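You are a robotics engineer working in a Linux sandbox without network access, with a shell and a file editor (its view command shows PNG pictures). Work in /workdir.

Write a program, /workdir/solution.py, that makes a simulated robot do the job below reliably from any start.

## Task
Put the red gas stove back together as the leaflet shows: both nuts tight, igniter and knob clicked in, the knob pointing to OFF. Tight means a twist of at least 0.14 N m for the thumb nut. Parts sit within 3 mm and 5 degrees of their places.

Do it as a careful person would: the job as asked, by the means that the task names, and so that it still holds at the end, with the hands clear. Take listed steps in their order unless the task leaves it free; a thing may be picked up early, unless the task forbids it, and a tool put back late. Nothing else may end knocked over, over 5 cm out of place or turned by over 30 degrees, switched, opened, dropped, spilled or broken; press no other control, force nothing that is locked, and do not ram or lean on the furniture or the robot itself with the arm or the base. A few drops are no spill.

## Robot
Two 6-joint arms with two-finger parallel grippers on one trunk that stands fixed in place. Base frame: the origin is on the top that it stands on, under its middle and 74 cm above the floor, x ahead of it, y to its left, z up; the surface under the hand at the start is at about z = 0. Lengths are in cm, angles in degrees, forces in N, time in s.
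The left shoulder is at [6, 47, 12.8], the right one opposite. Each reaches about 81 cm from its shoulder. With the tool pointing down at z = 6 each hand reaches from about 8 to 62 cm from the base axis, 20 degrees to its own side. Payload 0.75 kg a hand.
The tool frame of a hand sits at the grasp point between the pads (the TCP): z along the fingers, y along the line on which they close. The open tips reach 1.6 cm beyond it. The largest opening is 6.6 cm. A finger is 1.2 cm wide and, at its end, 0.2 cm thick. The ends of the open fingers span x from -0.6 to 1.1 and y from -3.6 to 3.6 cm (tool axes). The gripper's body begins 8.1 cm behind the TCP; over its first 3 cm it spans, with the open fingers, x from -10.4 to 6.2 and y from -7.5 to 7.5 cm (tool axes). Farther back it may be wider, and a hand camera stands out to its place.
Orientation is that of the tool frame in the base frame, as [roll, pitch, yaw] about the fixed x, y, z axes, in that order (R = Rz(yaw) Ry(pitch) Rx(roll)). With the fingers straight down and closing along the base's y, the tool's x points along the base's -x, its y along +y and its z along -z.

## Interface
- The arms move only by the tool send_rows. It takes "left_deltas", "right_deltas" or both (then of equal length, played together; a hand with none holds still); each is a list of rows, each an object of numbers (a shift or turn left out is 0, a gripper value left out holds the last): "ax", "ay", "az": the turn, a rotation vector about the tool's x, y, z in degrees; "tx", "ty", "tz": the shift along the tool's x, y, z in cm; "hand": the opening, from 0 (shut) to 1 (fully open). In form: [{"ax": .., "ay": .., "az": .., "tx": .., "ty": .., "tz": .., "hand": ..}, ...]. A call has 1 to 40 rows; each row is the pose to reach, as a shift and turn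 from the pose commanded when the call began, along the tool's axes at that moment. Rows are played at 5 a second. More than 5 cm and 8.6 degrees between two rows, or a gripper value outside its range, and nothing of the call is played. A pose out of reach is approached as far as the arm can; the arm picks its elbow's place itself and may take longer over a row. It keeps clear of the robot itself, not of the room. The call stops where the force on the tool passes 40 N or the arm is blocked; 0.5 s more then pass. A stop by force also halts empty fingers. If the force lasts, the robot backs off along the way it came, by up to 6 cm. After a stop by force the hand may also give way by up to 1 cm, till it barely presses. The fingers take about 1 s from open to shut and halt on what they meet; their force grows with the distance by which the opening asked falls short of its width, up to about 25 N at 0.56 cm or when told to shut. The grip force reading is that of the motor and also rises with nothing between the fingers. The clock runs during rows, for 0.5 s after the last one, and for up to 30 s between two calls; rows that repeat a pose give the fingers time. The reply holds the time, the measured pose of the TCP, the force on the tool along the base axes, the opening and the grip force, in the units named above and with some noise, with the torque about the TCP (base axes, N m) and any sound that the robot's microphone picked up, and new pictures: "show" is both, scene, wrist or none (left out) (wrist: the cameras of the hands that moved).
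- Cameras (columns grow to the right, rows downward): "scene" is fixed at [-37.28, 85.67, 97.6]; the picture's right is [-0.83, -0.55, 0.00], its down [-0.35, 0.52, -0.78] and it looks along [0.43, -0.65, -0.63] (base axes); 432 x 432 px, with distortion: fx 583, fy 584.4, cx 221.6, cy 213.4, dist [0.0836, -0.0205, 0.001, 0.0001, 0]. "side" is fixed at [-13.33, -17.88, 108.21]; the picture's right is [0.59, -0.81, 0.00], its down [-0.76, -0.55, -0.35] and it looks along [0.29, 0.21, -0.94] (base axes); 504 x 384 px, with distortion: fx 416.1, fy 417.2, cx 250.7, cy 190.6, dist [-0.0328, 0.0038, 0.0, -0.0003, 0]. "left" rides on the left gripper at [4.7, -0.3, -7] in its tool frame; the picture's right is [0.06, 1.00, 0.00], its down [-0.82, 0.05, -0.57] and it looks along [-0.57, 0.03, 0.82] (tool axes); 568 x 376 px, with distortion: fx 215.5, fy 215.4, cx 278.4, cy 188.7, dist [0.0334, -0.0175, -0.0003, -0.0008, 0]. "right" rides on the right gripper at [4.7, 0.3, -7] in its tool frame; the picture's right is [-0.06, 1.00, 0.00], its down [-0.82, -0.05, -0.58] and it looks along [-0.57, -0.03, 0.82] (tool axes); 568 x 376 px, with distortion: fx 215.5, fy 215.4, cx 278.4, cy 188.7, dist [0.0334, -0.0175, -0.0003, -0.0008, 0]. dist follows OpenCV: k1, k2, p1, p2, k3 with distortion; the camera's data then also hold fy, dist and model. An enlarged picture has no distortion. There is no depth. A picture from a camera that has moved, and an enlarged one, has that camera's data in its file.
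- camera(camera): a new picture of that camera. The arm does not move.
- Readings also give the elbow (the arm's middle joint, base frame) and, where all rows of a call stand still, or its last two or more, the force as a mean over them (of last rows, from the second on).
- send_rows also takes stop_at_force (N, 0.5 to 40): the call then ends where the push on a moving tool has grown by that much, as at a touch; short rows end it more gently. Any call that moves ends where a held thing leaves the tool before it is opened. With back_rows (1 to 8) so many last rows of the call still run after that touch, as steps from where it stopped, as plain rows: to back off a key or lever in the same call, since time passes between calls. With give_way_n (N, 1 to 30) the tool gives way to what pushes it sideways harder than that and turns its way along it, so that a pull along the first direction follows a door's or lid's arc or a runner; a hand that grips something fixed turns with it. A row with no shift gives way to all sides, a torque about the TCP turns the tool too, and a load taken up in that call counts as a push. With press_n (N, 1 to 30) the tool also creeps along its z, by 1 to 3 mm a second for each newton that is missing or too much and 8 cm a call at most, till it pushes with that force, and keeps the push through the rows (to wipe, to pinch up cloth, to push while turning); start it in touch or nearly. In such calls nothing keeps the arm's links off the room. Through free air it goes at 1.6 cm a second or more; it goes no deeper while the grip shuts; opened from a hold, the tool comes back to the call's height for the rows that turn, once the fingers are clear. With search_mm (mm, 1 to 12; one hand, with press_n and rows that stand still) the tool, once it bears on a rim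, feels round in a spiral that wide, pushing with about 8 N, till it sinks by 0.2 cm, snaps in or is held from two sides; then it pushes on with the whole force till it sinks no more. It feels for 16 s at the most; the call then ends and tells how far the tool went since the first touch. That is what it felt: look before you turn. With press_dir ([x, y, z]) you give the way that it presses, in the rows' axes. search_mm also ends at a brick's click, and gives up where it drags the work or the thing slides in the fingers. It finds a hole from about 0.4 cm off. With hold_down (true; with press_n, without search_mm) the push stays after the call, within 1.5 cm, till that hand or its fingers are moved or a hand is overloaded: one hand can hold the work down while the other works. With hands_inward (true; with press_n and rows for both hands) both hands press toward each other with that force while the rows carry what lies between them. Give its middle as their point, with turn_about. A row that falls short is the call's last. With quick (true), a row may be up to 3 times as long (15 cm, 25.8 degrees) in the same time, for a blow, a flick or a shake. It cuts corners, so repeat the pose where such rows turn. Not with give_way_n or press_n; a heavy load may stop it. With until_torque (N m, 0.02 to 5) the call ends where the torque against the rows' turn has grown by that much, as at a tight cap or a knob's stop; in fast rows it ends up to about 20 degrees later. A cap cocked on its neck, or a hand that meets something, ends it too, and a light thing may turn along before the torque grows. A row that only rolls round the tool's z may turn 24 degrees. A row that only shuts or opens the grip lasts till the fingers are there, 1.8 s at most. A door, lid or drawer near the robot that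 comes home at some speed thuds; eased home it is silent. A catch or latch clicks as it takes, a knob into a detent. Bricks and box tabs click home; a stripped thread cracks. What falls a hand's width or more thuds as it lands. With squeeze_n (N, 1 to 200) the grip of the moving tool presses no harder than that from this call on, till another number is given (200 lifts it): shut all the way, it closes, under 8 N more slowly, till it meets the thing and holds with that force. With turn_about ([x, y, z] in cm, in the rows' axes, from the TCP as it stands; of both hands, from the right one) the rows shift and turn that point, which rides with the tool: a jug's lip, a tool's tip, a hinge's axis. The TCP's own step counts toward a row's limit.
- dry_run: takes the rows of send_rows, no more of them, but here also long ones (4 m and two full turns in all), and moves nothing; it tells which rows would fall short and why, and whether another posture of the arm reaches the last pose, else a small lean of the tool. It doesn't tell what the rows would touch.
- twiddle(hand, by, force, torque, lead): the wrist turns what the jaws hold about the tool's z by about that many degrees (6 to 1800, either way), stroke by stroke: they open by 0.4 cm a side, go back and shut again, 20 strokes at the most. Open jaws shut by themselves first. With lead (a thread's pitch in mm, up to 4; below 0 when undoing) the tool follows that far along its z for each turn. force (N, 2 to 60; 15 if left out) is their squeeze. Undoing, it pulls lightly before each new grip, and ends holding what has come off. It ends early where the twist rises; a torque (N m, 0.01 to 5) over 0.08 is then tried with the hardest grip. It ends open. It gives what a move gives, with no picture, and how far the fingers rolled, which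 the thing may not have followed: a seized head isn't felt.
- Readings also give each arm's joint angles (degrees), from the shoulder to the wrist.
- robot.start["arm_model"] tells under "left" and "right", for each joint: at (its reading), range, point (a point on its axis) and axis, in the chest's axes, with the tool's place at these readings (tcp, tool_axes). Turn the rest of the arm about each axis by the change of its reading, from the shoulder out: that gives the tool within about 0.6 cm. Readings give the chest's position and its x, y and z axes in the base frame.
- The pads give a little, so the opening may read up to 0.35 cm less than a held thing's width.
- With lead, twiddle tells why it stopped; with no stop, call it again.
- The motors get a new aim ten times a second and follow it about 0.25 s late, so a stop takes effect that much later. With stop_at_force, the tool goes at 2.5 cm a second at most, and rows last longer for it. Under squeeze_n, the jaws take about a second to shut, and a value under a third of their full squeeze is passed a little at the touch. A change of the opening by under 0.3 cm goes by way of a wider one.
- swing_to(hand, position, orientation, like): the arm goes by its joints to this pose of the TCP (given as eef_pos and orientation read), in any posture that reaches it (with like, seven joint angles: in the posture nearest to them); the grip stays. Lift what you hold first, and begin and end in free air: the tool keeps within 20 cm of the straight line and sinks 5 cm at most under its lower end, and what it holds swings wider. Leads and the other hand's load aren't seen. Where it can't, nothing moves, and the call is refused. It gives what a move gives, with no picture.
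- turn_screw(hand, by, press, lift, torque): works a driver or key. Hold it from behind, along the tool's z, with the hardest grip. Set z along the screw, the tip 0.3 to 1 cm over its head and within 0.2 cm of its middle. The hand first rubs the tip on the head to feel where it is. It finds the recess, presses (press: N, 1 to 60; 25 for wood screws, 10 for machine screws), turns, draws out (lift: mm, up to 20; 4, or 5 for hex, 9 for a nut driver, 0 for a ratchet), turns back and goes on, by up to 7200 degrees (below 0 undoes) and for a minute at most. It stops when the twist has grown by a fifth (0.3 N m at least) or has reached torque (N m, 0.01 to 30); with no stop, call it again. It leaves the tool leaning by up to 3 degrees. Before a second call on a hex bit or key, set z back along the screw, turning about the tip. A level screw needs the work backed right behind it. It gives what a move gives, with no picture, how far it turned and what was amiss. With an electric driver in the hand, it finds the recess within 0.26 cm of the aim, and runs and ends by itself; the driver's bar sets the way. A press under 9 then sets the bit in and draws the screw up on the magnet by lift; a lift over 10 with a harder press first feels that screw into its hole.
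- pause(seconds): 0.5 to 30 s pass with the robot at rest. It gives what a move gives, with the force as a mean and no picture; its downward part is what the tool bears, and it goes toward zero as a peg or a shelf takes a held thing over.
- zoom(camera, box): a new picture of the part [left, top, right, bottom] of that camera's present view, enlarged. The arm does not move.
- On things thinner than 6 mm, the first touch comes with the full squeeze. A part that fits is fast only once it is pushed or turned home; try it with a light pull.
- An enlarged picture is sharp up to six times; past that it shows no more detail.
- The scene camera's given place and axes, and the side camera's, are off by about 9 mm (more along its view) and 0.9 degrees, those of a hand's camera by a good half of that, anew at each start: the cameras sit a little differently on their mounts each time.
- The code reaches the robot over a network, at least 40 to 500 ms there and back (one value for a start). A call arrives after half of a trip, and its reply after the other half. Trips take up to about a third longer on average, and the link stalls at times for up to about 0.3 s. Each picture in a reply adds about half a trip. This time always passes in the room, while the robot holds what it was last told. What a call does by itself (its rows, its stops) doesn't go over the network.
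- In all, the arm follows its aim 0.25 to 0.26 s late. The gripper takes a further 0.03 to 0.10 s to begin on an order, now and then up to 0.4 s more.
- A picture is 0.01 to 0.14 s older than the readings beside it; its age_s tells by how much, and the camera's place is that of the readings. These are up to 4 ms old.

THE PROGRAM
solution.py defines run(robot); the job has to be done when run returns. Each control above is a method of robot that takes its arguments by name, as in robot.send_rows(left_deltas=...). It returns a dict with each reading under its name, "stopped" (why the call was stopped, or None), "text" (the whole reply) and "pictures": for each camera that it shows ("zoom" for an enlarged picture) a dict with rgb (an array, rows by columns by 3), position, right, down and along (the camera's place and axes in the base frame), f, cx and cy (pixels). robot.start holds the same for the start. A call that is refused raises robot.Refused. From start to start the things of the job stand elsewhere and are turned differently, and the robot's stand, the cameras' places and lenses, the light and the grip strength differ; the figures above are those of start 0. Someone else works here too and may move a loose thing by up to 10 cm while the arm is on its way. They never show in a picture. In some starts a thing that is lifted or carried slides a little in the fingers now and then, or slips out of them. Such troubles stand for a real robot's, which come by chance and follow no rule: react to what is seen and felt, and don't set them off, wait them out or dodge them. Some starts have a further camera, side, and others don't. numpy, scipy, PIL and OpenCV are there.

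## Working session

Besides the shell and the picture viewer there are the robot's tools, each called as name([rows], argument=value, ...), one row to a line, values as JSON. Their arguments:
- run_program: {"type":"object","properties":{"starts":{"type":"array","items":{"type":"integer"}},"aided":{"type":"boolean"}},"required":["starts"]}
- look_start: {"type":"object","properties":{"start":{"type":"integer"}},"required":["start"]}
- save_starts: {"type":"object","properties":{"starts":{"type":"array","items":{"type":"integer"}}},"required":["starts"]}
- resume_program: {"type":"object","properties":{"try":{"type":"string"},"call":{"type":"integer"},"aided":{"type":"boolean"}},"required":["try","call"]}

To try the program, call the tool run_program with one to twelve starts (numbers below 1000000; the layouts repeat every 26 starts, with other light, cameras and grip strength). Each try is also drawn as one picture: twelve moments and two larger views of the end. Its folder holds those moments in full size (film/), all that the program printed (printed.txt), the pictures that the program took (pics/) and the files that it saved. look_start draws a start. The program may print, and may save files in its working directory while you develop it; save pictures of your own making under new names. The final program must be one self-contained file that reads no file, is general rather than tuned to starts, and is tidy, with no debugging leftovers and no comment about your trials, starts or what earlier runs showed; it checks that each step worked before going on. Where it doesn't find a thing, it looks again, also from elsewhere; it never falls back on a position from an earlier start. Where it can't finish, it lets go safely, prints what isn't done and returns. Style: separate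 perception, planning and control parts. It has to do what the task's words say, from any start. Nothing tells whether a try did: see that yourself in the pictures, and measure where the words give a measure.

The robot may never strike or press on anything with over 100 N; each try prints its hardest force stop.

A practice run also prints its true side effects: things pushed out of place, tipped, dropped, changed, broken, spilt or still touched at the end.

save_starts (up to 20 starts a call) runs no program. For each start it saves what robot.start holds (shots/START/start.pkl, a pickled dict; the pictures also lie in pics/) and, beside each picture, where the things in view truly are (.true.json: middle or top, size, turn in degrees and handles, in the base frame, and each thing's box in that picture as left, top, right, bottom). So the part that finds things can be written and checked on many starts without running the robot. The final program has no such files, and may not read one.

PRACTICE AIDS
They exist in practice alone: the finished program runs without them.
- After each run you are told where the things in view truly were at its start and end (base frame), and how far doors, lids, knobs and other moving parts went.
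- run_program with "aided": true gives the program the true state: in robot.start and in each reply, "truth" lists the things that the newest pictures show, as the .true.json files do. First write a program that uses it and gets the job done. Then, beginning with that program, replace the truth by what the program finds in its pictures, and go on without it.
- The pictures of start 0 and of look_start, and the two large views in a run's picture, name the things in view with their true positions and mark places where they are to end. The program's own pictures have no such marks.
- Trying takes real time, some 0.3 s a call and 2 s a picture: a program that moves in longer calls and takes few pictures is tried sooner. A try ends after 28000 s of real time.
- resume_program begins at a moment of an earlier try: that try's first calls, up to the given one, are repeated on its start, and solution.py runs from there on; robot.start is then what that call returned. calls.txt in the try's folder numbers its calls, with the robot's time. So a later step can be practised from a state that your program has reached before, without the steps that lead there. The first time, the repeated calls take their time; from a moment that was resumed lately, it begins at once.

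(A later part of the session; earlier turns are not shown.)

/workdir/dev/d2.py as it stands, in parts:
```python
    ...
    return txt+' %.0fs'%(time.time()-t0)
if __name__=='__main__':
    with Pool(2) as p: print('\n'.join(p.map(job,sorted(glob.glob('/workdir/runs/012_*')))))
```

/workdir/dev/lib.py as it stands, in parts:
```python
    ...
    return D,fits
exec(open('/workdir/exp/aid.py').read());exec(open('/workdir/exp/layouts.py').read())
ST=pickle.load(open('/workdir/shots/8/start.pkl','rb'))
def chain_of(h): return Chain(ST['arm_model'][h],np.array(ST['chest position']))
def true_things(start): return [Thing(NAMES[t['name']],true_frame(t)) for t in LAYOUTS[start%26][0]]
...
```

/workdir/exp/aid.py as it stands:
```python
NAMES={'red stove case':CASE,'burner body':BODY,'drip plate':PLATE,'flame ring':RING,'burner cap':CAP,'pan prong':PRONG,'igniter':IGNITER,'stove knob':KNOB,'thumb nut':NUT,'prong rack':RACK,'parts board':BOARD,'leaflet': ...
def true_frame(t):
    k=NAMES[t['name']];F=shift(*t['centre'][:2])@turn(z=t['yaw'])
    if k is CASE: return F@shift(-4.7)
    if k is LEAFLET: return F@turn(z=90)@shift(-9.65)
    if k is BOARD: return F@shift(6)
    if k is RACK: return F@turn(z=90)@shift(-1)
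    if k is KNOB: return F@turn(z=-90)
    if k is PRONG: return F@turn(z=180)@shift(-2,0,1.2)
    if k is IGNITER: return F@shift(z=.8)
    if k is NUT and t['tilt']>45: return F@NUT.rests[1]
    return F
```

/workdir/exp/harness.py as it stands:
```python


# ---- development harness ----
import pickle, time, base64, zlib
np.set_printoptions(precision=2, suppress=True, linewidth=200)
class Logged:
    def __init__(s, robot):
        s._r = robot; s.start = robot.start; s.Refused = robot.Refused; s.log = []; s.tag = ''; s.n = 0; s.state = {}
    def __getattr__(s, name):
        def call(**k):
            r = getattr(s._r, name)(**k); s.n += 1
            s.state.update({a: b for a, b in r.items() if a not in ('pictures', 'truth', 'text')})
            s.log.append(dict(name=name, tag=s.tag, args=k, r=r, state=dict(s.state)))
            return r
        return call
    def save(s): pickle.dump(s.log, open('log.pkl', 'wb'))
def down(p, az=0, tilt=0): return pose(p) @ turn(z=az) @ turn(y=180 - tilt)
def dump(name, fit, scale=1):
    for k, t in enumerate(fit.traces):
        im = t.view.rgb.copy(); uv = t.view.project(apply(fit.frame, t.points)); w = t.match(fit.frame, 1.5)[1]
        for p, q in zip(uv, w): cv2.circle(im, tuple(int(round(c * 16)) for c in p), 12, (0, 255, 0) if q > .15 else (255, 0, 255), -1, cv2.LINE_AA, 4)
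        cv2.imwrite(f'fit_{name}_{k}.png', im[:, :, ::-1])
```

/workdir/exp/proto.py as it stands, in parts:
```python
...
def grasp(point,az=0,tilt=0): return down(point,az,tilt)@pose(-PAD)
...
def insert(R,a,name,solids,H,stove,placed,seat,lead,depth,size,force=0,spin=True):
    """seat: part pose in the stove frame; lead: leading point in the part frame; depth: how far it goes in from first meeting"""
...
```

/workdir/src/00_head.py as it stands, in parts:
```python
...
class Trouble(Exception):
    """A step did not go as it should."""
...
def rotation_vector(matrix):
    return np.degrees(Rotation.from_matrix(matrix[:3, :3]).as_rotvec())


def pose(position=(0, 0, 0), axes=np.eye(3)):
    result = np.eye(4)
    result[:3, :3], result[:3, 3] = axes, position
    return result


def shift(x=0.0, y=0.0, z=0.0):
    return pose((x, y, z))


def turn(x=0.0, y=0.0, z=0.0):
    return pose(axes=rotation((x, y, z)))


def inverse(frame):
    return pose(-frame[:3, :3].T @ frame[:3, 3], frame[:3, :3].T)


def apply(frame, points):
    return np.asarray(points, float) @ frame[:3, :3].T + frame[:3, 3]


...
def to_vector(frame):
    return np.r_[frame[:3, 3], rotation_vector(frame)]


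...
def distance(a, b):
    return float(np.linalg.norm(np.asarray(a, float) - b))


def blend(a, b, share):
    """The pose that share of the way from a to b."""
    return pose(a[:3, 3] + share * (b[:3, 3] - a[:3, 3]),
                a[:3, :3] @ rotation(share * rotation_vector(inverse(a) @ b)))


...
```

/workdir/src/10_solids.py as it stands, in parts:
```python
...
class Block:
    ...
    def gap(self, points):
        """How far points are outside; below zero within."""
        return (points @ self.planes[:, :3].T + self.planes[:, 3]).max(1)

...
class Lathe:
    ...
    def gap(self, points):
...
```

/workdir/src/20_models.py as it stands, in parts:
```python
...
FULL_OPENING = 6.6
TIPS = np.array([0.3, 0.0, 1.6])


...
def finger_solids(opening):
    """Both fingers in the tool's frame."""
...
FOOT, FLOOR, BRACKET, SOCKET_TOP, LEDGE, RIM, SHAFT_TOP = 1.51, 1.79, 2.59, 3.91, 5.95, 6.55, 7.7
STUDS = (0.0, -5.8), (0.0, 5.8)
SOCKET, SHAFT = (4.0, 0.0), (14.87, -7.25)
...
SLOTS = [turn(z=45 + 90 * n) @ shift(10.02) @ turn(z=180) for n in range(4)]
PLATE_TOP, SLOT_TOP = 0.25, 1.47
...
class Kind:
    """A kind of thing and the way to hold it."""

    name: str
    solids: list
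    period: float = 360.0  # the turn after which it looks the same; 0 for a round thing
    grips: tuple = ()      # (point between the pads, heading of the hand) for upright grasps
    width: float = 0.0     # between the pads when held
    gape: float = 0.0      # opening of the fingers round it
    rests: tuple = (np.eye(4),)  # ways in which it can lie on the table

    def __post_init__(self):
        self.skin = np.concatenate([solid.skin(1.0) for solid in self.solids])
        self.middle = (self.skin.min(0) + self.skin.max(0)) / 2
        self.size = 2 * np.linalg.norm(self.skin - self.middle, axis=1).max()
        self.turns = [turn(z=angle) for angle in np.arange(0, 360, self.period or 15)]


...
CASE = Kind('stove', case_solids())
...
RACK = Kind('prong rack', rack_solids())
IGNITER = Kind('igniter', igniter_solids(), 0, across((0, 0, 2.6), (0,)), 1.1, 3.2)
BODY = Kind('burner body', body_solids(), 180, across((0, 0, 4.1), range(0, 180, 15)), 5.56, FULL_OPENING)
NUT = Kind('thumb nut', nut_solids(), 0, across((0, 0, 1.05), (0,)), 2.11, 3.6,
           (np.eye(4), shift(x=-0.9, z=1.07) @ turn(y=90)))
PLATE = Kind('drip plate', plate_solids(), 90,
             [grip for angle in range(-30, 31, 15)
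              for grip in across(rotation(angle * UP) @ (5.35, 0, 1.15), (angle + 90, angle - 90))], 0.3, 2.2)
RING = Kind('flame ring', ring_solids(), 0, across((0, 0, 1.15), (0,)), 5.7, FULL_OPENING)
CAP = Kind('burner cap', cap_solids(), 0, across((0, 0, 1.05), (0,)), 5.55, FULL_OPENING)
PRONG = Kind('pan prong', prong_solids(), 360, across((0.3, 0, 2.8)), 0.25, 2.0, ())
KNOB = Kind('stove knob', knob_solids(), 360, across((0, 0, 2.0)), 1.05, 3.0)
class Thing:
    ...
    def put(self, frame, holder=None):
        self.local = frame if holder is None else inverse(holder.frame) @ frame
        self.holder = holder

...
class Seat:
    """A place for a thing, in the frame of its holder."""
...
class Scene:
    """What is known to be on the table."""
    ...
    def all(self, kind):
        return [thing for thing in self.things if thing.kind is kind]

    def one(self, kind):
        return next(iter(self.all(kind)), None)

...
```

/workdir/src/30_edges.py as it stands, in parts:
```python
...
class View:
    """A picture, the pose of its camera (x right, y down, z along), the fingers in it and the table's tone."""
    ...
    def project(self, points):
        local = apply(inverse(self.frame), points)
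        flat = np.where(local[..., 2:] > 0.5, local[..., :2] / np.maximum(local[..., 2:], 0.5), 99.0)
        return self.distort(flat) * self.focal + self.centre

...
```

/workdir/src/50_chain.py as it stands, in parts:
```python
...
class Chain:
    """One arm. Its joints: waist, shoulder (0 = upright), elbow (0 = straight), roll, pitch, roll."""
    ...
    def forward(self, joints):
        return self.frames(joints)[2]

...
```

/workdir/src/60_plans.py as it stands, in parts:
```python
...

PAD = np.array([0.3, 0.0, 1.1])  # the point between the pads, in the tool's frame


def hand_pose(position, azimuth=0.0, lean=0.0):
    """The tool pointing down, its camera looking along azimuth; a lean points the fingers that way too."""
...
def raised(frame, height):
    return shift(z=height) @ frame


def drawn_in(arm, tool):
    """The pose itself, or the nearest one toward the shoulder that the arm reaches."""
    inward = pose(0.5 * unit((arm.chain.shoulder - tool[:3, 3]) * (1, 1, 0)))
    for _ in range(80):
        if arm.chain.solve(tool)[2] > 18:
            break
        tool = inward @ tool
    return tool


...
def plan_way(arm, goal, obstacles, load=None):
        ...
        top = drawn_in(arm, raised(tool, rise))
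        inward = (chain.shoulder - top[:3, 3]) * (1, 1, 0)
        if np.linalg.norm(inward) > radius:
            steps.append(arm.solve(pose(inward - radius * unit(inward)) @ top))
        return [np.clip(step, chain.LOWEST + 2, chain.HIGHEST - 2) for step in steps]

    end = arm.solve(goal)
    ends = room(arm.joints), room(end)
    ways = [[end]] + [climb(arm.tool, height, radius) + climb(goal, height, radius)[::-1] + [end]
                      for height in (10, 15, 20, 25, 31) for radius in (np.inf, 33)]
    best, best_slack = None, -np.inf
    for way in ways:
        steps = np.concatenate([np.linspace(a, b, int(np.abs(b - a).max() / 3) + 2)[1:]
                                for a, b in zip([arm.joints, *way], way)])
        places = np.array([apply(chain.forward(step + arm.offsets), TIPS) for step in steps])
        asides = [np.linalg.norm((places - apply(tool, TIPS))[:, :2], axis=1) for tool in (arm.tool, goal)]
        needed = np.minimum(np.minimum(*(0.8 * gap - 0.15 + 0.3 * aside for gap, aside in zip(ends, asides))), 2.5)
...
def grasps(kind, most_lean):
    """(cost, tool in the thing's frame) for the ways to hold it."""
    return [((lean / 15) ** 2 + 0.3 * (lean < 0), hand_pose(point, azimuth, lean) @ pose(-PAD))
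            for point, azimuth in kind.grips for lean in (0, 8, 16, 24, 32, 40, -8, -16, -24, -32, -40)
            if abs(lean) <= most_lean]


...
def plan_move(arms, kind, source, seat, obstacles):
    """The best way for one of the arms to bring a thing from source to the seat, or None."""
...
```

```bash
cd /workdir && cat > src/70_arm.py <<'EOF'


# ======================================================================================
# Control: one arm
# ======================================================================================

class Arm:
    """Moves one hand to true poses, allowing for its calibration and for the friction in its joints."""

    STIFFNESS = np.radians([43.0, 265.0, 227.0, 10.0, 37.0, 10.4])  # N m per degree
    ROW_SHIFT, ROW_TURN = 4.6, 8.0

    def __init__(self, robot, side):
        self.robot, self.side, self.sign = robot, side, 1 if side == 'left' else -1
        self.nominal, self.chain = (Chain(robot.start['arm_model'][side], np.array(robot.start['chest position']))
                                    for _ in range(2))
        self.offsets = np.zeros(6)
        self.learnt = np.zeros((2, 6))
        self.sounds = []
        self.table = None
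        self.note(robot.start)
        self.mount = inverse(self.read) @ View(robot.start['pictures'][side]).frame
        self.command = self.joints.copy()

    def note(self, reply):
        axes = Rotation.from_euler('xyz', reply[self.side + '_orientation'], degrees=True).as_matrix()
        self.read = pose(reply[self.side + '_eef_pos'], axes)
        self.joints = self.nominal.solve(self.read)
        self.opening = reply[self.side + '_width']
        self.sounds += [line for line in reply['text'].splitlines() if line.startswith('heard')]
        self.reply = reply

    @property
    def frame(self):
        """The true pose of the tool."""
        return self.chain.forward(self.joints + self.offsets)

    def solve(self, tool):
        """The joint readings at which the tool truly has this pose."""
        return self.chain.solve(tool) - self.offsets

    def slopes(self, point):
        return self.chain.slopes(self.joints + self.offsets, point)

    def error(self, goal, point):
        """Where a point of the tool is, less where it would be at the goal."""
        return apply(self.frame, point) - apply(goal, point)

    # ---- friction ----

    def lags(self, joints):
        """How far each joint comes to rest from its command, after moving up (row 0) or down (row 1)."""
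        lean = np.sin(np.radians(joints[1]))
        return self.learnt + [[-0.15, 0.05 + 0.35 * lean, -0.1, -0.08, -0.25, -0.12],
                              [0.15, max(1.25 + 1.9 * lean, 0.2), 0.8, 0.08, 0.25, 0.12]]

    def aim(self, joints, motion):
        """The command that brings the joints here in the course of this motion."""
        up, down = self.lags(joints)
        share = np.clip(motion / 0.04, -1, 1)
        return joints - (up + down) / 2 - share * (up - down) / 2

    def learn(self, goal, motion):
        moved = np.flatnonzero(np.abs(motion) >= 0.04)
        self.learnt[(motion[moved] < 0).astype(int), moved] += 0.25 * np.clip((self.joints - goal)[moved], -0.6, 0.6)
        self.learnt = np.clip(self.learnt, -1.5, 1.5)

    # ---- calls ----

    def rows_to(self, start, end):
        """Joint commands from start to end, as many as the limits of a row ask for."""
        for count in itertools.count(1):
            steps = np.linspace(start, end, count + 1)
            frames = [self.nominal.forward(step) for step in steps]
            moves = np.array([to_vector(inverse(a) @ b) for a, b in zip(frames, frames[1:])])
            if (np.linalg.norm(moves.reshape(-1, 2, 3), axis=2) <= (self.ROW_SHIFT, self.ROW_TURN)).all():
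                return list(steps[1:])

    def play(self, moves, openings=None, **options):
        """Sends poses, given in the frame of the commanded one, as rows."""
        rows = [dict(zip(('tx', 'ty', 'tz', 'ax', 'ay', 'az'), map(float, to_vector(move)))) for move in moves]
        if openings is not None:
            for row, opening in zip(rows, np.broadcast_to(openings, len(rows))):
                row['hand'] = float(np.clip(opening / FULL_OPENING, 0, 1))
        self.note(self.robot.send_rows(**{self.side + '_deltas': rows}, **options))

    def send(self, commands, opening=None, **options):
        """Plays joint commands."""
        steps = [step for a, b in zip([self.command, *commands], commands) for step in self.rows_to(a, b)]
        for first in range(0, len(steps), 40):
            back, part = inverse(self.nominal.forward(self.command)), steps[first:first + 40]
            self.play([back @ self.nominal.forward(step) for step in part], opening, **options)
            self.command = part[-1]
            if self.reply['stopped'] or 'out of reach' in self.reply['text']:
                reason = self.reply['stopped'] or 'out of reach'
                self.take_stock()
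                raise Trouble(f'the {self.side} arm stopped: {reason}')

    def take_stock(self):
        """Makes the command a known one again after a call that did not run as sent."""
        if 'commanded pose is now the measured one' in self.reply['text']:
            self.command = self.joints.copy()
        else:
            self.swing(self.aim(self.joints, np.zeros(6)))

    def swing(self, joints):
        """Goes by the joints to an absolute command; rows count from there on."""
        tool = self.nominal.forward(joints)
        angles = Rotation.from_matrix(tool[:3, :3]).as_euler('xyz', degrees=True)
        self.note(self.robot.swing_to(hand=self.side, position=tool[:3, 3].tolist(), orientation=angles.tolist(),
                                      like=[0, 0, 0, 90, 0, 90, 0]))
        self.command = np.array(joints, float)

    # ---- motions ----

    def follow(self, path, opening=None, free=True, hold=1, **options):
        """Runs through joint readings, then eases the command so that nothing creeps on."""
        path = [self.joints, *path]
        commands = [self.aim(b, b - a) for a, b in zip(path, path[1:])]
        motion = path[-1] - path[-2]
        if len(path) > 2:
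            commands.insert(0, self.aim(path[0], path[1] - path[0]))
        self.send(commands + commands[-1:] * hold + [self.aim(path[-1], 0 * motion)], opening, **options)
        if free:
            self.learn(path[-1], motion)

    def line(self, start, end, step):
        """Joint readings along a straight line, about step cm apart."""
        move = to_vector(inverse(start) @ end)
        count = int(max(np.linalg.norm(move[:3]) / step, np.linalg.norm(move[3:]) / 7)) + 1
        return [self.solve(drawn_in(self, blend(start, end, n / count), 12)) for n in range(1, count + 1)]

    def move(self, goal, step=1.0, **options):
        self.follow(self.line(self.frame, goal, step), **options)

    def rise(self, height, step=0.6, **options):
        self.move(raised(self.frame, height), step, free=False, **options)

    def nudged(self, point, move, which):
        """Joint readings that shift a point of the tool as nearly by move as the chosen joints can."""
        result = self.joints.copy()
        result[which] += np.linalg.lstsq(self.slopes(point)[:len(move), which], move, rcond=None)[0]
        return result

    def settle(self, goal, point, within, heights, tries=5):
        """Corrects the pose till the point is that near its goal across, and between these heights over it.

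        Small errors are taken out by the wrist alone, which sticks least.
        """
        for _ in range(tries):
            error = self.error(goal, point)
            aside, askew = np.hypot(*error[:2]), np.linalg.norm(rotation_vector(inverse(goal) @ self.frame))
            if askew > 1.5 or aside > 0.35 or not heights[0] < error[2] < heights[1]:
                self.follow([self.solve(goal)], hold=2)
            elif aside > within:
                self.follow([self.nudged(point, -error[:2], [3, 4])], hold=2)
            else:
                return

    def land(self, goal, point, within=0.05):
        """From just over the goal, lowers the point onto it by the shoulder alone, which drifts least."""
        for tries_left in range(5, -1, -1):
            error, slope = self.error(goal, point), self.slopes(point)[:, 1]
            miss = error[:2] - slope[:2] * error[2] / slope[2]
            if np.hypot(*miss) < within * (1.75 - 0.15 * tries_left) or not tries_left:
                break
            self.follow([self.nudged(point, -miss, [3, 4])], hold=2)
        drop = np.eye(6)[1] * (max(error[2], 0) + 0.2) / -slope[2]
        self.follow([self.joints + drop * share for share in (0.35, 0.7, 1)], free=False)

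    def give(self, point):
        """The turn of each joint, in degrees, that one newton of downward push at this point takes."""
        return -self.slopes(point)[2] / 100 / np.radians(1) / self.STIFFNESS

    def sink(self, goal, point):
        """Lowers the point in gentle steps till it is at the goal's height or is held up; tells how high it is then."""
        longest = np.clip(-8 * self.slopes(point)[2] @ self.give(point), 0.3, 0.7)
        height, stalls = self.error(goal, point)[2], 0
        while height > 0.04 and stalls < 2:
            step = min(height + 0.15, longest)
            self.move(raised(self.frame, -step), 0.25, free=False)
            before, height = height, self.error(goal, point)[2]
            stalls += before - height < 0.3 * step
        return height

    def press(self, force, point):
        """Bears down with about this force for a moment."""
        base, push = self.aim(self.joints, np.array([0, 1, 1, 0, 0, 0])), force * self.give(point)
        self.send([base + share * push for share in (0.3, 0.65, 1, 1, 1)] + [base])

    def grip(self, opening, **options):
        self.send([self.command] * 2, opening, **options)

    # ---- camera ----

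    def view(self, picture):
        tool = self.frame
        return View(picture, tool @ self.mount, [(finger_solids(self.opening), tool)], self.table)

    def look(self):
        """The picture that came with the last move, else a new one."""
        if self.side not in (self.reply.get('pictures') or ()):
            self.reply = dict(self.reply, pictures=self.robot.camera(camera=self.side)['pictures'])
        return self.view(self.reply['pictures'][self.side])

    def zoom(self, points):
        """An enlarged view of these points and their surroundings."""
        whole = self.view(self.robot.start['pictures'][self.side])
        pixels = np.clip(whole.project(points), 0, whole.size)
        low, high = pixels.min(0), pixels.max(0)
        share = np.clip(((high - low + 30) / whole.size).max() * 1.15, 1 / 4.5, 1)
        if share > 0.7:
            return self.look()
        half = share * whole.size / 2
        middle = np.clip((low + high) / 2, half, whole.size - half)
        window = [int(value) for value in np.r_[middle - half, middle + half]]
        return self.view(self.robot.zoom(camera=self.side, box=window)['pictures']['zoom'])
EOF
python3 - <<'EOF'
p='/workdir/src/60_plans.py';s=open(p).read()
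s=s.replace("def drawn_in(arm, tool):","def drawn_in(arm, tool, least_bend=18):").replace("[2] > 18:","[2] > least_bend:").replace("arm.tool","arm.frame")
s=s.replace("inward = pose(0.5 * unit","inward = pose(0.25 * unit").replace("for _ in range(80):","for _ in range(200):")
s=s.replace('''PAD = np.array([0.3, 0.0, 1.1])  # the point between the pads, in the tool's frame


''','')
s=s.replace("@ pose(-PAD))","@ pose(-kind.pad))")
s+='''

def table_stops(scene, thing, arms):
    """Free places on the table to set a thing down in between, the handiest for all arms first."""
    obstacles, stops = scene.obstacles(thing), []
    for x, y in itertools.product(np.arange(2, 54, 2.5), np.arange(-45, 46, 2.5)):
        reaches = [np.hypot(*(arm.chain.shoulder[:2] - (x, y))) for arm in arms]
        if max(reaches) < 68 and min(reaches) > 22:
            column = [(x, y, z) for z in (0.5, 2, 4, 8)]
            room = min(solid.gap(apply(inverse(frame), column)).min() for solids, frame in obstacles for solid in solids)
            room -= thing.kind.size / 2
            if room > 2:
                stops.append((max(max(reaches) - 54, 0) + 8 / room, x, y))
    return [Seat(None, shift(x, y)) for _, x, y in sorted(stops)]


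def plan_step(scene, arms, thing, seat, spare_seats=()):
    """The next move toward the seat: straight there, or to a stop from which either arm takes it on."""
    obstacles, detour = scene.obstacles(thing), 6.0
    best = plan_move(arms, thing.kind, thing.frame, seat, obstacles)
    if best is None or best.cost > detour:
        least = best.cost if best else np.inf
        stops = list(spare_seats)
        if thing.kind.stands:
            stops += table_stops(scene, thing, arms)[:12:2] + table_stops(scene, thing, [nearest(arms, thing.frame)])[:3]
        for stop in stops:
            second = plan_move(arms, thing.kind, stop.frame, seat, obstacles)
            first = second and second.cost + detour < least and plan_move(arms, thing.kind, thing.frame, stop, obstacles)
            if first and first.cost + second.cost + detour < least:
                best, least = first, first.cost + second.cost + detour
    return best


def nearest(arms, frame):
    return min(arms, key=lambda arm: distance(arm.chain.shoulder, frame[:3, 3]))
'''
open(p,'w').write(s)
p='/workdir/src/20_models.py';s=open(p).read()
s=s.replace('''TIPS = np.array([0.3, 0.0, 1.6])
''','''TIPS = np.array([0.3, 0.0, 1.6])  # between the fingers' ends, in the tool's frame
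PAD = np.array([0.3, 0.0, 1.1])   # where things are held
''')
s=s.replace('''    rests: tuple = (np.eye(4),)  # ways in which it can lie on the table
''','''    stands: bool = True    # whether it can be set down upright on the table
    on_axis: bool = False  # whether it must be held on the wrist's axis
    lying: tuple = ()      # other ways in which it can rest on the table
''')
s=s.replace('''        self.turns = [''','''        self.pad = PAD * (not self.on_axis, 1, 1)
        self.turns = [''')
s=s.replace("1.1, 3.2)","1.1, 3.2, stands=False)").replace("0.25, 2.0, ())","0.25, 2.0, stands=False)")
s=s.replace("""2.11, 3.6,
           (np.eye(4), shift(x=-0.9, z=1.07) @ turn(y=90)))""","""2.11, 3.6, on_axis=True,
           lying=(shift(x=-0.8, z=1.07) @ turn(y=90),))""")
open(p,'w').write(s)
p='/workdir/exp/aid.py';s=open(p).read()
s=s.replace("NUT.rests[1]","NUT.lying[0]")
open(p,'w').write(s)
EOF
cat > dev/p1.py <<'EOF'
from lib import *
import time,types
from multiprocessing import Pool
class FakeArm:
    def __init__(s,h): s.side=h;s.chain=chain_of(h);s.offsets=np.zeros(6)
def scene_of(s):
    A=[FakeArm('left'),FakeArm('right')];sc=Scene([a.chain.shoulder for a in A]);sc.things=true_things(s);return sc,A
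def lean_of(m): return np.degrees(np.arcsin(-m.grasp[2,0]*-1))
def job(s):
    sc,A=scene_of(s);st=sc.one(CASE);txt='%2d'%s;t0=time.time()
    def do(t,seat,spare=()):
        nonlocal txt;txt+=' '+t.kind.name.split()[-1][:3]+':'
        for k in range(3):
            m=plan_step(sc,A,t,seat,spare)
            if m is None: txt+='FAIL';break
            txt+='%s%d(%.0f)'%(m.arm.side[0].upper(),round(lean_of(m)),m.cost);t.put(m.seat.frame,m.seat.holder)
            if m.seat is seat: break
        t.put(seat.frame,seat.holder)
    do(sc.one(IGNITER),Seat(st,shift(*SOCKET,SOCKET_TOP-1.05)))
    b=sc.one(BODY);do(b,Seat(st,shift(z=BRACKET)))
    for n,sd in zip(sc.all(NUT),STUDS): do(n,Seat(b,shift(*sd,.26),lean=0))
    p=sc.one(PLATE);do(p,Seat(st,shift(z=LEDGE-.2)))
    r=sc.one(RING);do(r,Seat(b,shift(z=4.3)));do(sc.one(CAP),Seat(r,shift(z=1.24)))
    slots=sorted([Seat(p,S@shift(z=PLATE_TOP)) for S in SLOTS],key=lambda x:-distance(x.frame[:3,3],A[1].chain.shoulder))
    for k,t in enumerate(sc.all(PRONG)): do(t,slots[k],slots[k+1:])
    do(sc.one(KNOB),Seat(st,shift(*SHAFT,RIM+.1)@turn(z=-90)))
    return txt+' %.0fs'%(time.time()-t0)
if __name__=='__main__':
    with Pool(2) as p: print('\n'.join(p.map(job,[int(a) for a in sys.argv[1:]] or range(26))))
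EOF
cd dev; export OMP_NUM_THREADS=1 OPENBLAS_NUM_THREADS=1; time python3 p1.py
```

```text
 0 ign:R0(0) bod:L0(0) nut:R0(1) nut:R0(1) pla:L0(1) rin:L0(1) cap:R0(1) pro:R-16(2) pro:R0(1) pro:R0(1) pro:R0(0) kno:R0(1) 6s
 1 ign:R0(0) bod:R0(0) nut:R0(1) nut:R0(1) pla:L-24(3) rin:L-32(6) cap:R0(1) pro:R0(1) pro:R0(1) pro:R0(1) pro:R0(0) kno:R0(1) 9s
 2 ign:R0(0) bod:L0(0) nut:R0(1) nut:R0(1)L0(1) pla:L0(1) rin:L0(1) cap:L0(1) pro:R0(0)L8(2) pro:R0(0)L8(1) pro:R0(0)L-24(3) pro:R0(0) kno:R24(4) 24s
 3 ign:R0(0) bod:L-8(1) nut:R0(1) nut:R0(1) pla:L0(1) rin:L-8(1) cap:R0(1) pro:R-16(3) pro:R-8(1) pro:R0(1) pro:R0(0) kno:R0(1)L-8(1) 15s
 4 ign:R-24(3) bod:L0(0) nut:R0(1)L0(1) nut:L0(1) pla:L0(1) rin:L0(1) cap:L-16(2) pro:R-8(1)L0(1) pro:R-8(1)L0(1) pro:R-8(1)L0(1) pro:R-8(1) kno:R0(1) 25s
 5 ign:R-16(2) bod:L0(0) nut:R-8(1)L0(1) nut:L0(1) pla:L0(1) rin:L0(1) cap:R-32(6) pro:R-16(2)L0(1) pro:R-16(2)L0(1) pro:R-16(2)L0(0) pro:R-16(2) kno:R0(1) 52s
 6 ign:R0(0) bod:L-24(3) nut:R0(1) nut:R0(1) pla:L-16(2) rin:R-8(1) cap:R0(1) pro:R-16(3) pro:R0(1) pro:R0(1) pro:R0(0) kno:R0(0)L0(1) 17s
 7 ign:R0(0) bod:R0(0) nut:R0(1) nut:R0(1) pla:L0(1) rin:L-16(2) cap:R0(1) pro:R0(1) pro:R0(1) pro:R0(1) pro:R0(0) kno:R32(8) 17s
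 8 ign:R0(0) bod:L0(0) nut:R0(3) nut:R0(1)L0(1) pla:L0(1) rin:L0(1) cap:L0(1) pro:R-32(7) pro:R0(0)L0(1) pro:R-8(1) pro:R0(0) kno:R0(1) 21s
 9 ign:R-8(1) bod:L0(0) nut:R0(1) nut:R0(1)L0(1) pla:L0(1) rin:L0(1) cap:R-8(1) pro:R-32(6) pro:R16(3) pro:R0(1) pro:R0(0) kno:R24(4) 19s
10 ign:R-8(1) bod:L0(0) nut:L0(1) nut:R0(1) pla:L0(1) rin:L0(1) cap:L-8(1) pro:L16(3) pro:R0(0)L0(1) pro:R0(1) pro:R0(0) kno:R-24(4) 8s
11 ign:R0(0) bod:L-8(1) nut:FAIL nut:R0(1) pla:L0(1) rin:L-8(1) cap:R0(1) pro:R8(3) pro:R0(1) pro:R0(1) pro:R0(0) kno:R0(1) 30s
12 ign:R0(0) bod:L-16(2) nut:R0(1) nut:FAIL pla:L0(1) rin:L-16(2) cap:R0(1) pro:R-24(7) pro:R0(0)R16(3) pro:R0(1) pro:R0(0) kno:R0(1) 18s
13 ign:R-8(1) bod:L0(0) nut:R0(1)L0(1) nut:R0(1)L0(1) pla:L0(1) rin:L0(1) cap:R-24(4) pro:R0(0)L0(1) pro:R0(0)L0(1) pro:R0(0)L0(0) pro:R0(0) kno:R0(0) 43s
14 ign:R0(0) bod:L0(0) nut:R0(1) nut:R0(1) pla:L0(1) rin:L0(1) cap:R0(1) pro:R0(1) pro:R0(1) pro:R0(1) pro:R0(0) kno:R0(1) 6s
15 ign:R0(0) bod:L-8(1) nut:R0(1) nut:L0(1) pla:L0(1) rin:L8(2) cap:R0(1) pro:R-16(2) pro:R0(1) pro:R0(1) pro:R0(0) kno:L-24(4) 7s
16 ign:R-24(3) bod:L0(0) nut:R0(1)L0(1) nut:R24(4)L0(1) pla:L0(1) rin:L0(1) cap:L16(2) pro:R-16(2)L0(1) pro:R-16(2)L0(1) pro:R-16(2)L0(0) pro:R-16(2) kno:L0(1) 44s
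17 ign:R0(1) bod:L0(0) nut:R0(1)L0(1) nut:L0(2) pla:L0(1) rin:L0(1) cap:L-8(1) pro:R0(0)L0(1) pro:R0(0)L0(1) pro:R-8(2) pro:R0(0) kno:R0(1) 29s
18 ign:R0(0) bod:L0(0) nut:R0(1) nut:R0(1)L0(1) pla:L0(1) rin:L0(1) cap:R-8(1) pro:R24(5) pro:R24(4) pro:R0(1) pro:R0(0) kno:R8(1) 20s
19 ign:R0(0) bod:L0(0) nut:R0(1) nut:R0(1)L0(1) pla:L0(1) rin:L0(1) cap:R0(1) pro:R-24(4) pro:R-16(3) pro:R0(0) pro:R0(0) kno:R0(1) 19s
20 ign:R0(0) bod:R0(0) nut:R0(1) nut:R8(1)R0(1) pla:L0(1) rin:L-8(1) cap:R0(1) pro:R16(5) pro:R8(1) pro:R0(1) pro:R0(0) kno:R0(0) 31s
21 ign:R-8(1) bod:L0(0) nut:R-8(1)L0(1) nut:R0(1)L0(1) pla:L0(1) rin:L8(1) cap:R-16(2) pro:R0(0)L0(1) pro:R0(0)L0(1) pro:R0(0)L-8(1) pro:R0(0) kno:R0(0) 46s
22 ign:R0(0) bod:L-8(1) nut:R0(1) nut:FAIL pla:L0(1) rin:L-8(1) cap:R0(1) pro:R8(1)L0(1) pro:R8(1) pro:R0(1) pro:R0(0) kno:R0(0) 15s
23 ign:R-32(6) bod:L0(0) nut:R0(1)L0(1) nut:R0(1)L0(1) pla:L0(1) rin:L0(1) cap:L0(1) pro:R-16(2)L0(1) pro:R-16(2)L0(1) pro:R-16(2)L0(1) pro:R-16(2) kno:R0(0) 33s
24 ign:R-16(1) bod:L0(0) nut:R0(1)L0(1) nut:L0(1) pla:L0(1) rin:L0(1) cap:R-24(5) pro:R-8(1)L0(1) pro:R-8(1)L0(1) pro:R-8(1)L-8(1) pro:R-8(1) kno:R0(0) 26s
25 ign:R-16(2) bod:L0(0) nut:FAIL nut:R0(1) pla:L0(1) rin:L0(1) cap:L-16(2) pro:R0(0)L-16(2) pro:R0(0)L16(2) pro:R0(0)L-24(3) pro:R0(0) kno:R0(0)L0(0) 43s
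real	5m13.826s
user	10m1.769s
sys	0m0.487s
```

```bash
cd /workdir && ls . src exp dev && wc -l src/*.py && cat mk.sh && cat src/00_head.py src/10_solids.py
```

```text
.:
__pycache__
dev
exp
mk.sh
pics
runs
shots
solution.py
src
start0
view

dev:
c1.py
c2.py
d1.py
d2.py
kin.pkl
kin.py
kin2.py
kin3.py
kin4.py
lag.py
lag2.py
lag3.py
lag4.py
lag5.py
lib.py
m_finger.py
m_finger2.py
m_parts.py
m_stove.py
m_stove2.py
mklay.py
o1.txt
o2.txt
ortho.py
p1.py
part_body.pkl
part_cap.pkl
part_ign.pkl
part_knob.pkl
part_nut.pkl
part_plate.pkl
part_prong.pkl
part_ring.pkl
reach.py
sh.py
stove.pkl
stove2.pkl
truth.py
u.py

exp:
aid.py
base.py
e1.py
e2.py
e3.py
e4.py
e5.py
e6.py
e7.py
e8.py
harness.py
layouts.py
proto.py

src:
00_head.py
10_solids.py
20_models.py
30_edges.py
35_find.py
40_calibration.py
50_chain.py
60_plans.py
70_arm.py
  100 src/00_head.py
  195 src/10_solids.py
  256 src/20_models.py
  168 src/30_edges.py
  129 src/35_find.py
   56 src/40_calibration.py
   46 src/50_chain.py
  155 src/60_plans.py
  217 src/70_arm.py
 1322 total
#!/bin/bash
cat /workdir/src/*.py /workdir/exp/harness.py "$@" > /workdir/solution.py; python3 -m py_compile /workdir/solution.py
"""Reassembles the red gas stove with two arms, in the order of its leaflet.

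Lengths are in cm, angles in degrees, poses are 4 x 4 matrices in the base frame.
"""
import itertools
from dataclasses import dataclass, field

import cv2
import numpy as np
from scipy.optimize import least_squares
from scipy.spatial import ConvexHull
from scipy.spatial.transform import Rotation


class Trouble(Exception):
    """A step did not go as it should."""


# ======================================================================================
# Geometry
# ======================================================================================

UP = np.array([0.0, 0.0, 1.0])


def unit(v):
    v = np.asarray(v, float)
    return v / np.maximum(np.linalg.norm(v, axis=-1, keepdims=True), 1e-12)


def wrap(angle, period=360.0):
    return (angle + period / 2) % period - period / 2


def rotation(vector):
    return cv2.Rodrigues(np.radians(np.asarray(vector, float)))[0]


def rotation_vector(matrix):
    return np.degrees(Rotation.from_matrix(matrix[:3, :3]).as_rotvec())


def pose(position=(0, 0, 0), axes=np.eye(3)):
    result = np.eye(4)
    result[:3, :3], result[:3, 3] = axes, position
    return result


def shift(x=0.0, y=0.0, z=0.0):
    return pose((x, y, z))


def turn(x=0.0, y=0.0, z=0.0):
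    return pose(axes=rotation((x, y, z)))


def inverse(frame):
    return pose(-frame[:3, :3].T @ frame[:3, 3], frame[:3, :3].T)


def apply(frame, points):
    return np.asarray(points, float) @ frame[:3, :3].T + frame[:3, 3]


def from_vector(vector):
    return pose(vector[:3], rotation(vector[3:]))


def to_vector(frame):
    return np.r_[frame[:3, 3], rotation_vector(frame)]


def heading(vector):
    return np.degrees(np.arctan2(vector[1], vector[0]))


def yaw_of(frame):
    return heading(frame[:3, 0])


def tilt_of(frame):
    return np.degrees(np.arccos(np.clip(frame[2, 2], -1, 1)))


def distance(a, b):
    return float(np.linalg.norm(np.asarray(a, float) - b))


def blend(a, b, share):
    """The pose that share of the way from a to b."""
    return pose(a[:3, 3] + share * (b[:3, 3] - a[:3, 3]),
                a[:3, :3] @ rotation(share * rotation_vector(inverse(a) @ b)))


def swing_between(a, b):
    """The smallest rotation that takes direction a to direction b."""
    axis = np.cross(a, b)
    return rotation(unit(axis) * np.degrees(np.arctan2(np.linalg.norm(axis), np.dot(a, b))))


# ======================================================================================
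# Solids: shapes that can be hit by rays and that know their outline
# ======================================================================================

PAINTS = {
    'table': (110, 145, 165), 'red': (190, 45, 30), 'steel': (190, 186, 172),
    'cast': (130, 126, 115), 'floor': (88, 75, 58), 'black': (44, 41, 36),
    'brass': (190, 150, 25), 'wood': (180, 132, 62), 'white': (222, 220, 214),
    'copper': (200, 105, 30), 'finger': (32, 29, 25), 'unknown': (128, 128, 128),
}
PAINT_NAMES = list(PAINTS)
PAINT_COLOURS = np.array(list(PAINTS.values()), float)


class Block:
    """A convex solid given by its corners; bevel is the radius of its edges."""

    def __init__(self, corners, paint, bevel=0.0, traced=True):
        self.corners = np.asarray(corners, float)
        self.paint, self.bevel, self.traced = PAINT_NAMES.index(paint), bevel, traced
        hull = ConvexHull(self.corners)
        normals = hull.equations[:, :3]
        self.planes = np.unique(hull.equations.round(6), axis=0)
        edges = {}
        for i, neighbours in enumerate(hull.neighbors):
            for j in neighbours:
                if j > i and normals[i] @ normals[j] < 0.9999:
                    ends = tuple(sorted(set(hull.simplices[i]) & set(hull.simplices[j])))
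                    edges[ends] = (normals[i], normals[j])
        self.edges = [(*self.corners[list(ends)], *edges[ends]) for ends in sorted(edges)]
        self.centre = self.corners.mean(0)
        self.radius = np.linalg.norm(self.corners - self.centre, axis=1).max()

    def moved(self, frame):
        return Block(apply(frame, self.corners), PAINT_NAMES[self.paint], self.bevel, self.traced)

    def gap(self, points):
        """How far points are outside; below zero within."""
        return (points @ self.planes[:, :3].T + self.planes[:, 3]).max(1)

    def skin(self, step):
        return np.concatenate([np.linspace(a, b, int(distance(a, b) / step) + 2) for a, b, _, _ in self.edges])

    def hit(self, eye, rays):
        normals = self.planes[:, :3]
        slope = rays @ normals.T
        reach = -(normals @ eye + self.planes[:, 3]) / np.where(np.abs(slope) < 1e-12, 1e-12, slope)
        enter = np.where(slope <= -1e-12, reach, -np.inf)
        leave = np.where(slope > -1e-12, reach, np.inf).min(1)
        depth = enter.max(1)
        return np.where((depth < leave) & (depth > 0), depth, np.inf), normals[enter.argmax(1)]

    def outline(self, eye, step):
        """Yields (points on the sharp edge, tangents, points as they appear) for each edge."""
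        for a, b, first, second in self.edges:
            facing = int(first @ (eye - a) > 0) + int(second @ (eye - a) > 0)
            if facing == 0:
                continue
            count = max(1, int(distance(a, b) / step + 0.37))
            points = a + np.outer((np.arange(count) + 0.5) / count, b - a)
            tangents = np.tile(unit(b - a), (count, 1))
            seen = points
            if self.bevel and facing == 1:
                outward = unit(np.cross(b - a, a - eye))
                outward *= np.sign(outward @ (first + second))
                seen = points + self.bevel * (outward - (first + second) / (1 + first @ second))
            yield points, tangents, seen


class Lathe:
    """A solid of revolution about an upright axis; its (radius, z) profile runs anticlockwise."""

    bevel = 0.0

    def __init__(self, profile, paint, at=(0, 0), traced=True):
        self.profile = np.asarray(profile, float)
        self.paint, self.traced = PAINT_NAMES.index(paint), traced
        self.axis = np.array([at[0], at[1], 0.0])
        low, high = self.profile[:, 1].min(), self.profile[:, 1].max()
        self.centre = self.axis + UP * (low + high) / 2
        self.radius = np.hypot(self.profile[:, 0].max(), (high - low) / 2)

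    def moved(self, frame):
        """This solid under a frame that stands upright."""
        x, y, z = apply(frame, self.axis)
        return Lathe(self.profile + (0, z), PAINT_NAMES[self.paint], (x, y), self.traced)

    def gap(self, points):
        flat = np.c_[np.linalg.norm((points - self.axis)[:, :2], axis=1), points[:, 2]]
        offset, run = flat[:, None] - self.profile[:-1], np.diff(self.profile, axis=0)
        share = np.clip((offset * run).sum(2) / (run * run).sum(1), 0, 1)
        nearest = np.linalg.norm(offset - share[..., None] * run, axis=2).min(1)
        level = offset[..., 1] / np.where(run[:, 1] == 0, 1e-9, run[:, 1])
        walls_outside = ((level >= 0) & (level < 1) & (level * run[:, 0] > offset[..., 0])).sum(1)
        return np.where(walls_outside % 2, -nearest, nearest)

    def skin(self, step):
        return np.concatenate([points for points, _, _ in self.outline(self.axis + 100 * UP, step)])

    def hit(self, eye, rays):
        eye = eye - self.axis
        best, normals = np.full(len(rays), np.inf), np.zeros((len(rays), 3))
        climb = np.where(np.abs(rays[:, 2]) < 1e-9, 1e-9, rays[:, 2])
        for (r0, z0), (r1, z1) in zip(self.profile, self.profile[1:]):
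            if abs(z1 - z0) < 1e-6:
                roots = [(z0 - eye[2]) / climb]
            else:
                taper = (r1 - r0) / (z1 - z0)
                level = r0 + taper * (eye[2] - z0)
                a = (rays[:, :2] ** 2).sum(1) - (taper * climb) ** 2
                a = np.where(np.abs(a) < 1e-12, 1e-12, a)
                b = rays[:, :2] @ eye[:2] - taper * level * climb
                square = b * b - a * (eye[:2] @ eye[:2] - level ** 2)
                root = np.sqrt(np.abs(square))
                roots = [np.where(square > 0, (-b + sign * root) / a, -1.0) for sign in (-1, 1)]
            outward, upward = unit((z1 - z0, r0 - r1))
            for depth in roots:
                points = eye + depth[:, None] * rays
                radius = np.hypot(points[:, 0], points[:, 1])
                found = ((depth > 0) & (depth < best)
                         & (radius > min(r0, r1) - 1e-5) & (radius < max(r0, r1) + 1e-5)
                         & (points[:, 2] > min(z0, z1) - 1e-5) & (points[:, 2] < max(z0, z1) + 1e-5))
                best[found] = depth[found]
                normals[found, :2] = outward * unit(points[found, :2])
                normals[found, 2] = upward
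        return best, normals

    def outline(self, eye, step):
        eye = eye - self.axis
        closed = np.array_equal(self.profile[0], self.profile[-1])
        for radius, z in self.profile[int(closed):]:
            if radius > 0:
                count = max(12, int(2 * np.pi * radius / step))
                angle = np.arange(count) * 2 * np.pi / count
                cos, sin = np.cos(angle), np.sin(angle)
                points = self.axis + np.c_[radius * cos, radius * sin, np.full(count, z)]
                yield points, np.c_[-sin, cos, np.zeros(count)], points
        for (r0, z0), (r1, z1) in zip(self.profile, self.profile[1:]):
            if z1 - z0 < 0.05:
                continue
            cos = (r0 + (r1 - r0) / (z1 - z0) * (eye[2] - z0)) / max(np.hypot(*eye[:2]), 1e-6)
            if abs(cos) >= 1:
                continue
            count = max(1, int((z1 - z0) / step + 0.37))
            for sign in (-1, 1):
                angle = np.arctan2(eye[1], eye[0]) + sign * np.arccos(cos)
                radial = np.array([np.cos(angle), np.sin(angle), 0.0])
                a, b = (r0 + 0.002) * radial + z0 * UP, (r1 + 0.002) * radial + z1 * UP
                points = self.axis + a + np.outer((np.arange(count) + 0.5) / count, b - a)
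                yield points, np.tile(unit(b - a), (count, 1)), points


def box(x, y, z, paint, frame=np.eye(4), **options):
    return Block(apply(frame, list(itertools.product(x, y, z))), paint, **options)


def slab(outline, y, paint, **options):
    """A convex (x, z) outline drawn out along y."""
    return Block([(x, side, z) for x, z in outline for side in y], paint, **options)


def rod(radius, z, paint, **options):
    return Lathe([(0, z[0]), (radius, z[0]), (radius, z[1]), (0, z[1])], paint, **options)


def cast_rays(bodies, eye, rays):
    """Depth, paint, normal and body number of what each unit ray meets first, else of the table."""
    with np.errstate(divide='ignore'):
        depth = np.where(rays[:, 2] < 0, (eye[2] + 1.0) / -rays[:, 2], np.inf)
    paint, owner = np.zeros(len(rays), int), np.full(len(rays), -1)
    normal = np.tile(UP, (len(rays), 1))
    for number, (solids, frame) in enumerate(bodies):
        origin, local = apply(inverse(frame), eye), rays @ frame[:3, :3]
        for solid in solids:
            offset = solid.centre - origin
            near = np.flatnonzero(offset @ offset - (local @ offset) ** 2 <= solid.radius ** 2 + 1e-6)
            if len(near):
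                reach, facing = solid.hit(origin, local[near])
                first = reach < depth[near]
                near = near[first]
                depth[near], paint[near], owner[near] = reach[first], solid.paint, number
                normal[near] = facing[first] @ frame[:3, :3].T
    return depth, paint, normal, owner


def least_gap(points, bodies, enough):
    """The smallest gap between the points and the bodies or the table; wider than enough counts as enough."""
    least = min(enough, points[:, 2].min())
    for solids, frame in bodies:
        local = apply(inverse(frame), points)
        for solid in solids:
            near = local[((local - solid.centre) ** 2).sum(1) < (solid.radius + max(least, 0)) ** 2]
            if len(near):
                least = min(least, solid.gap(near).min())
    return least
```

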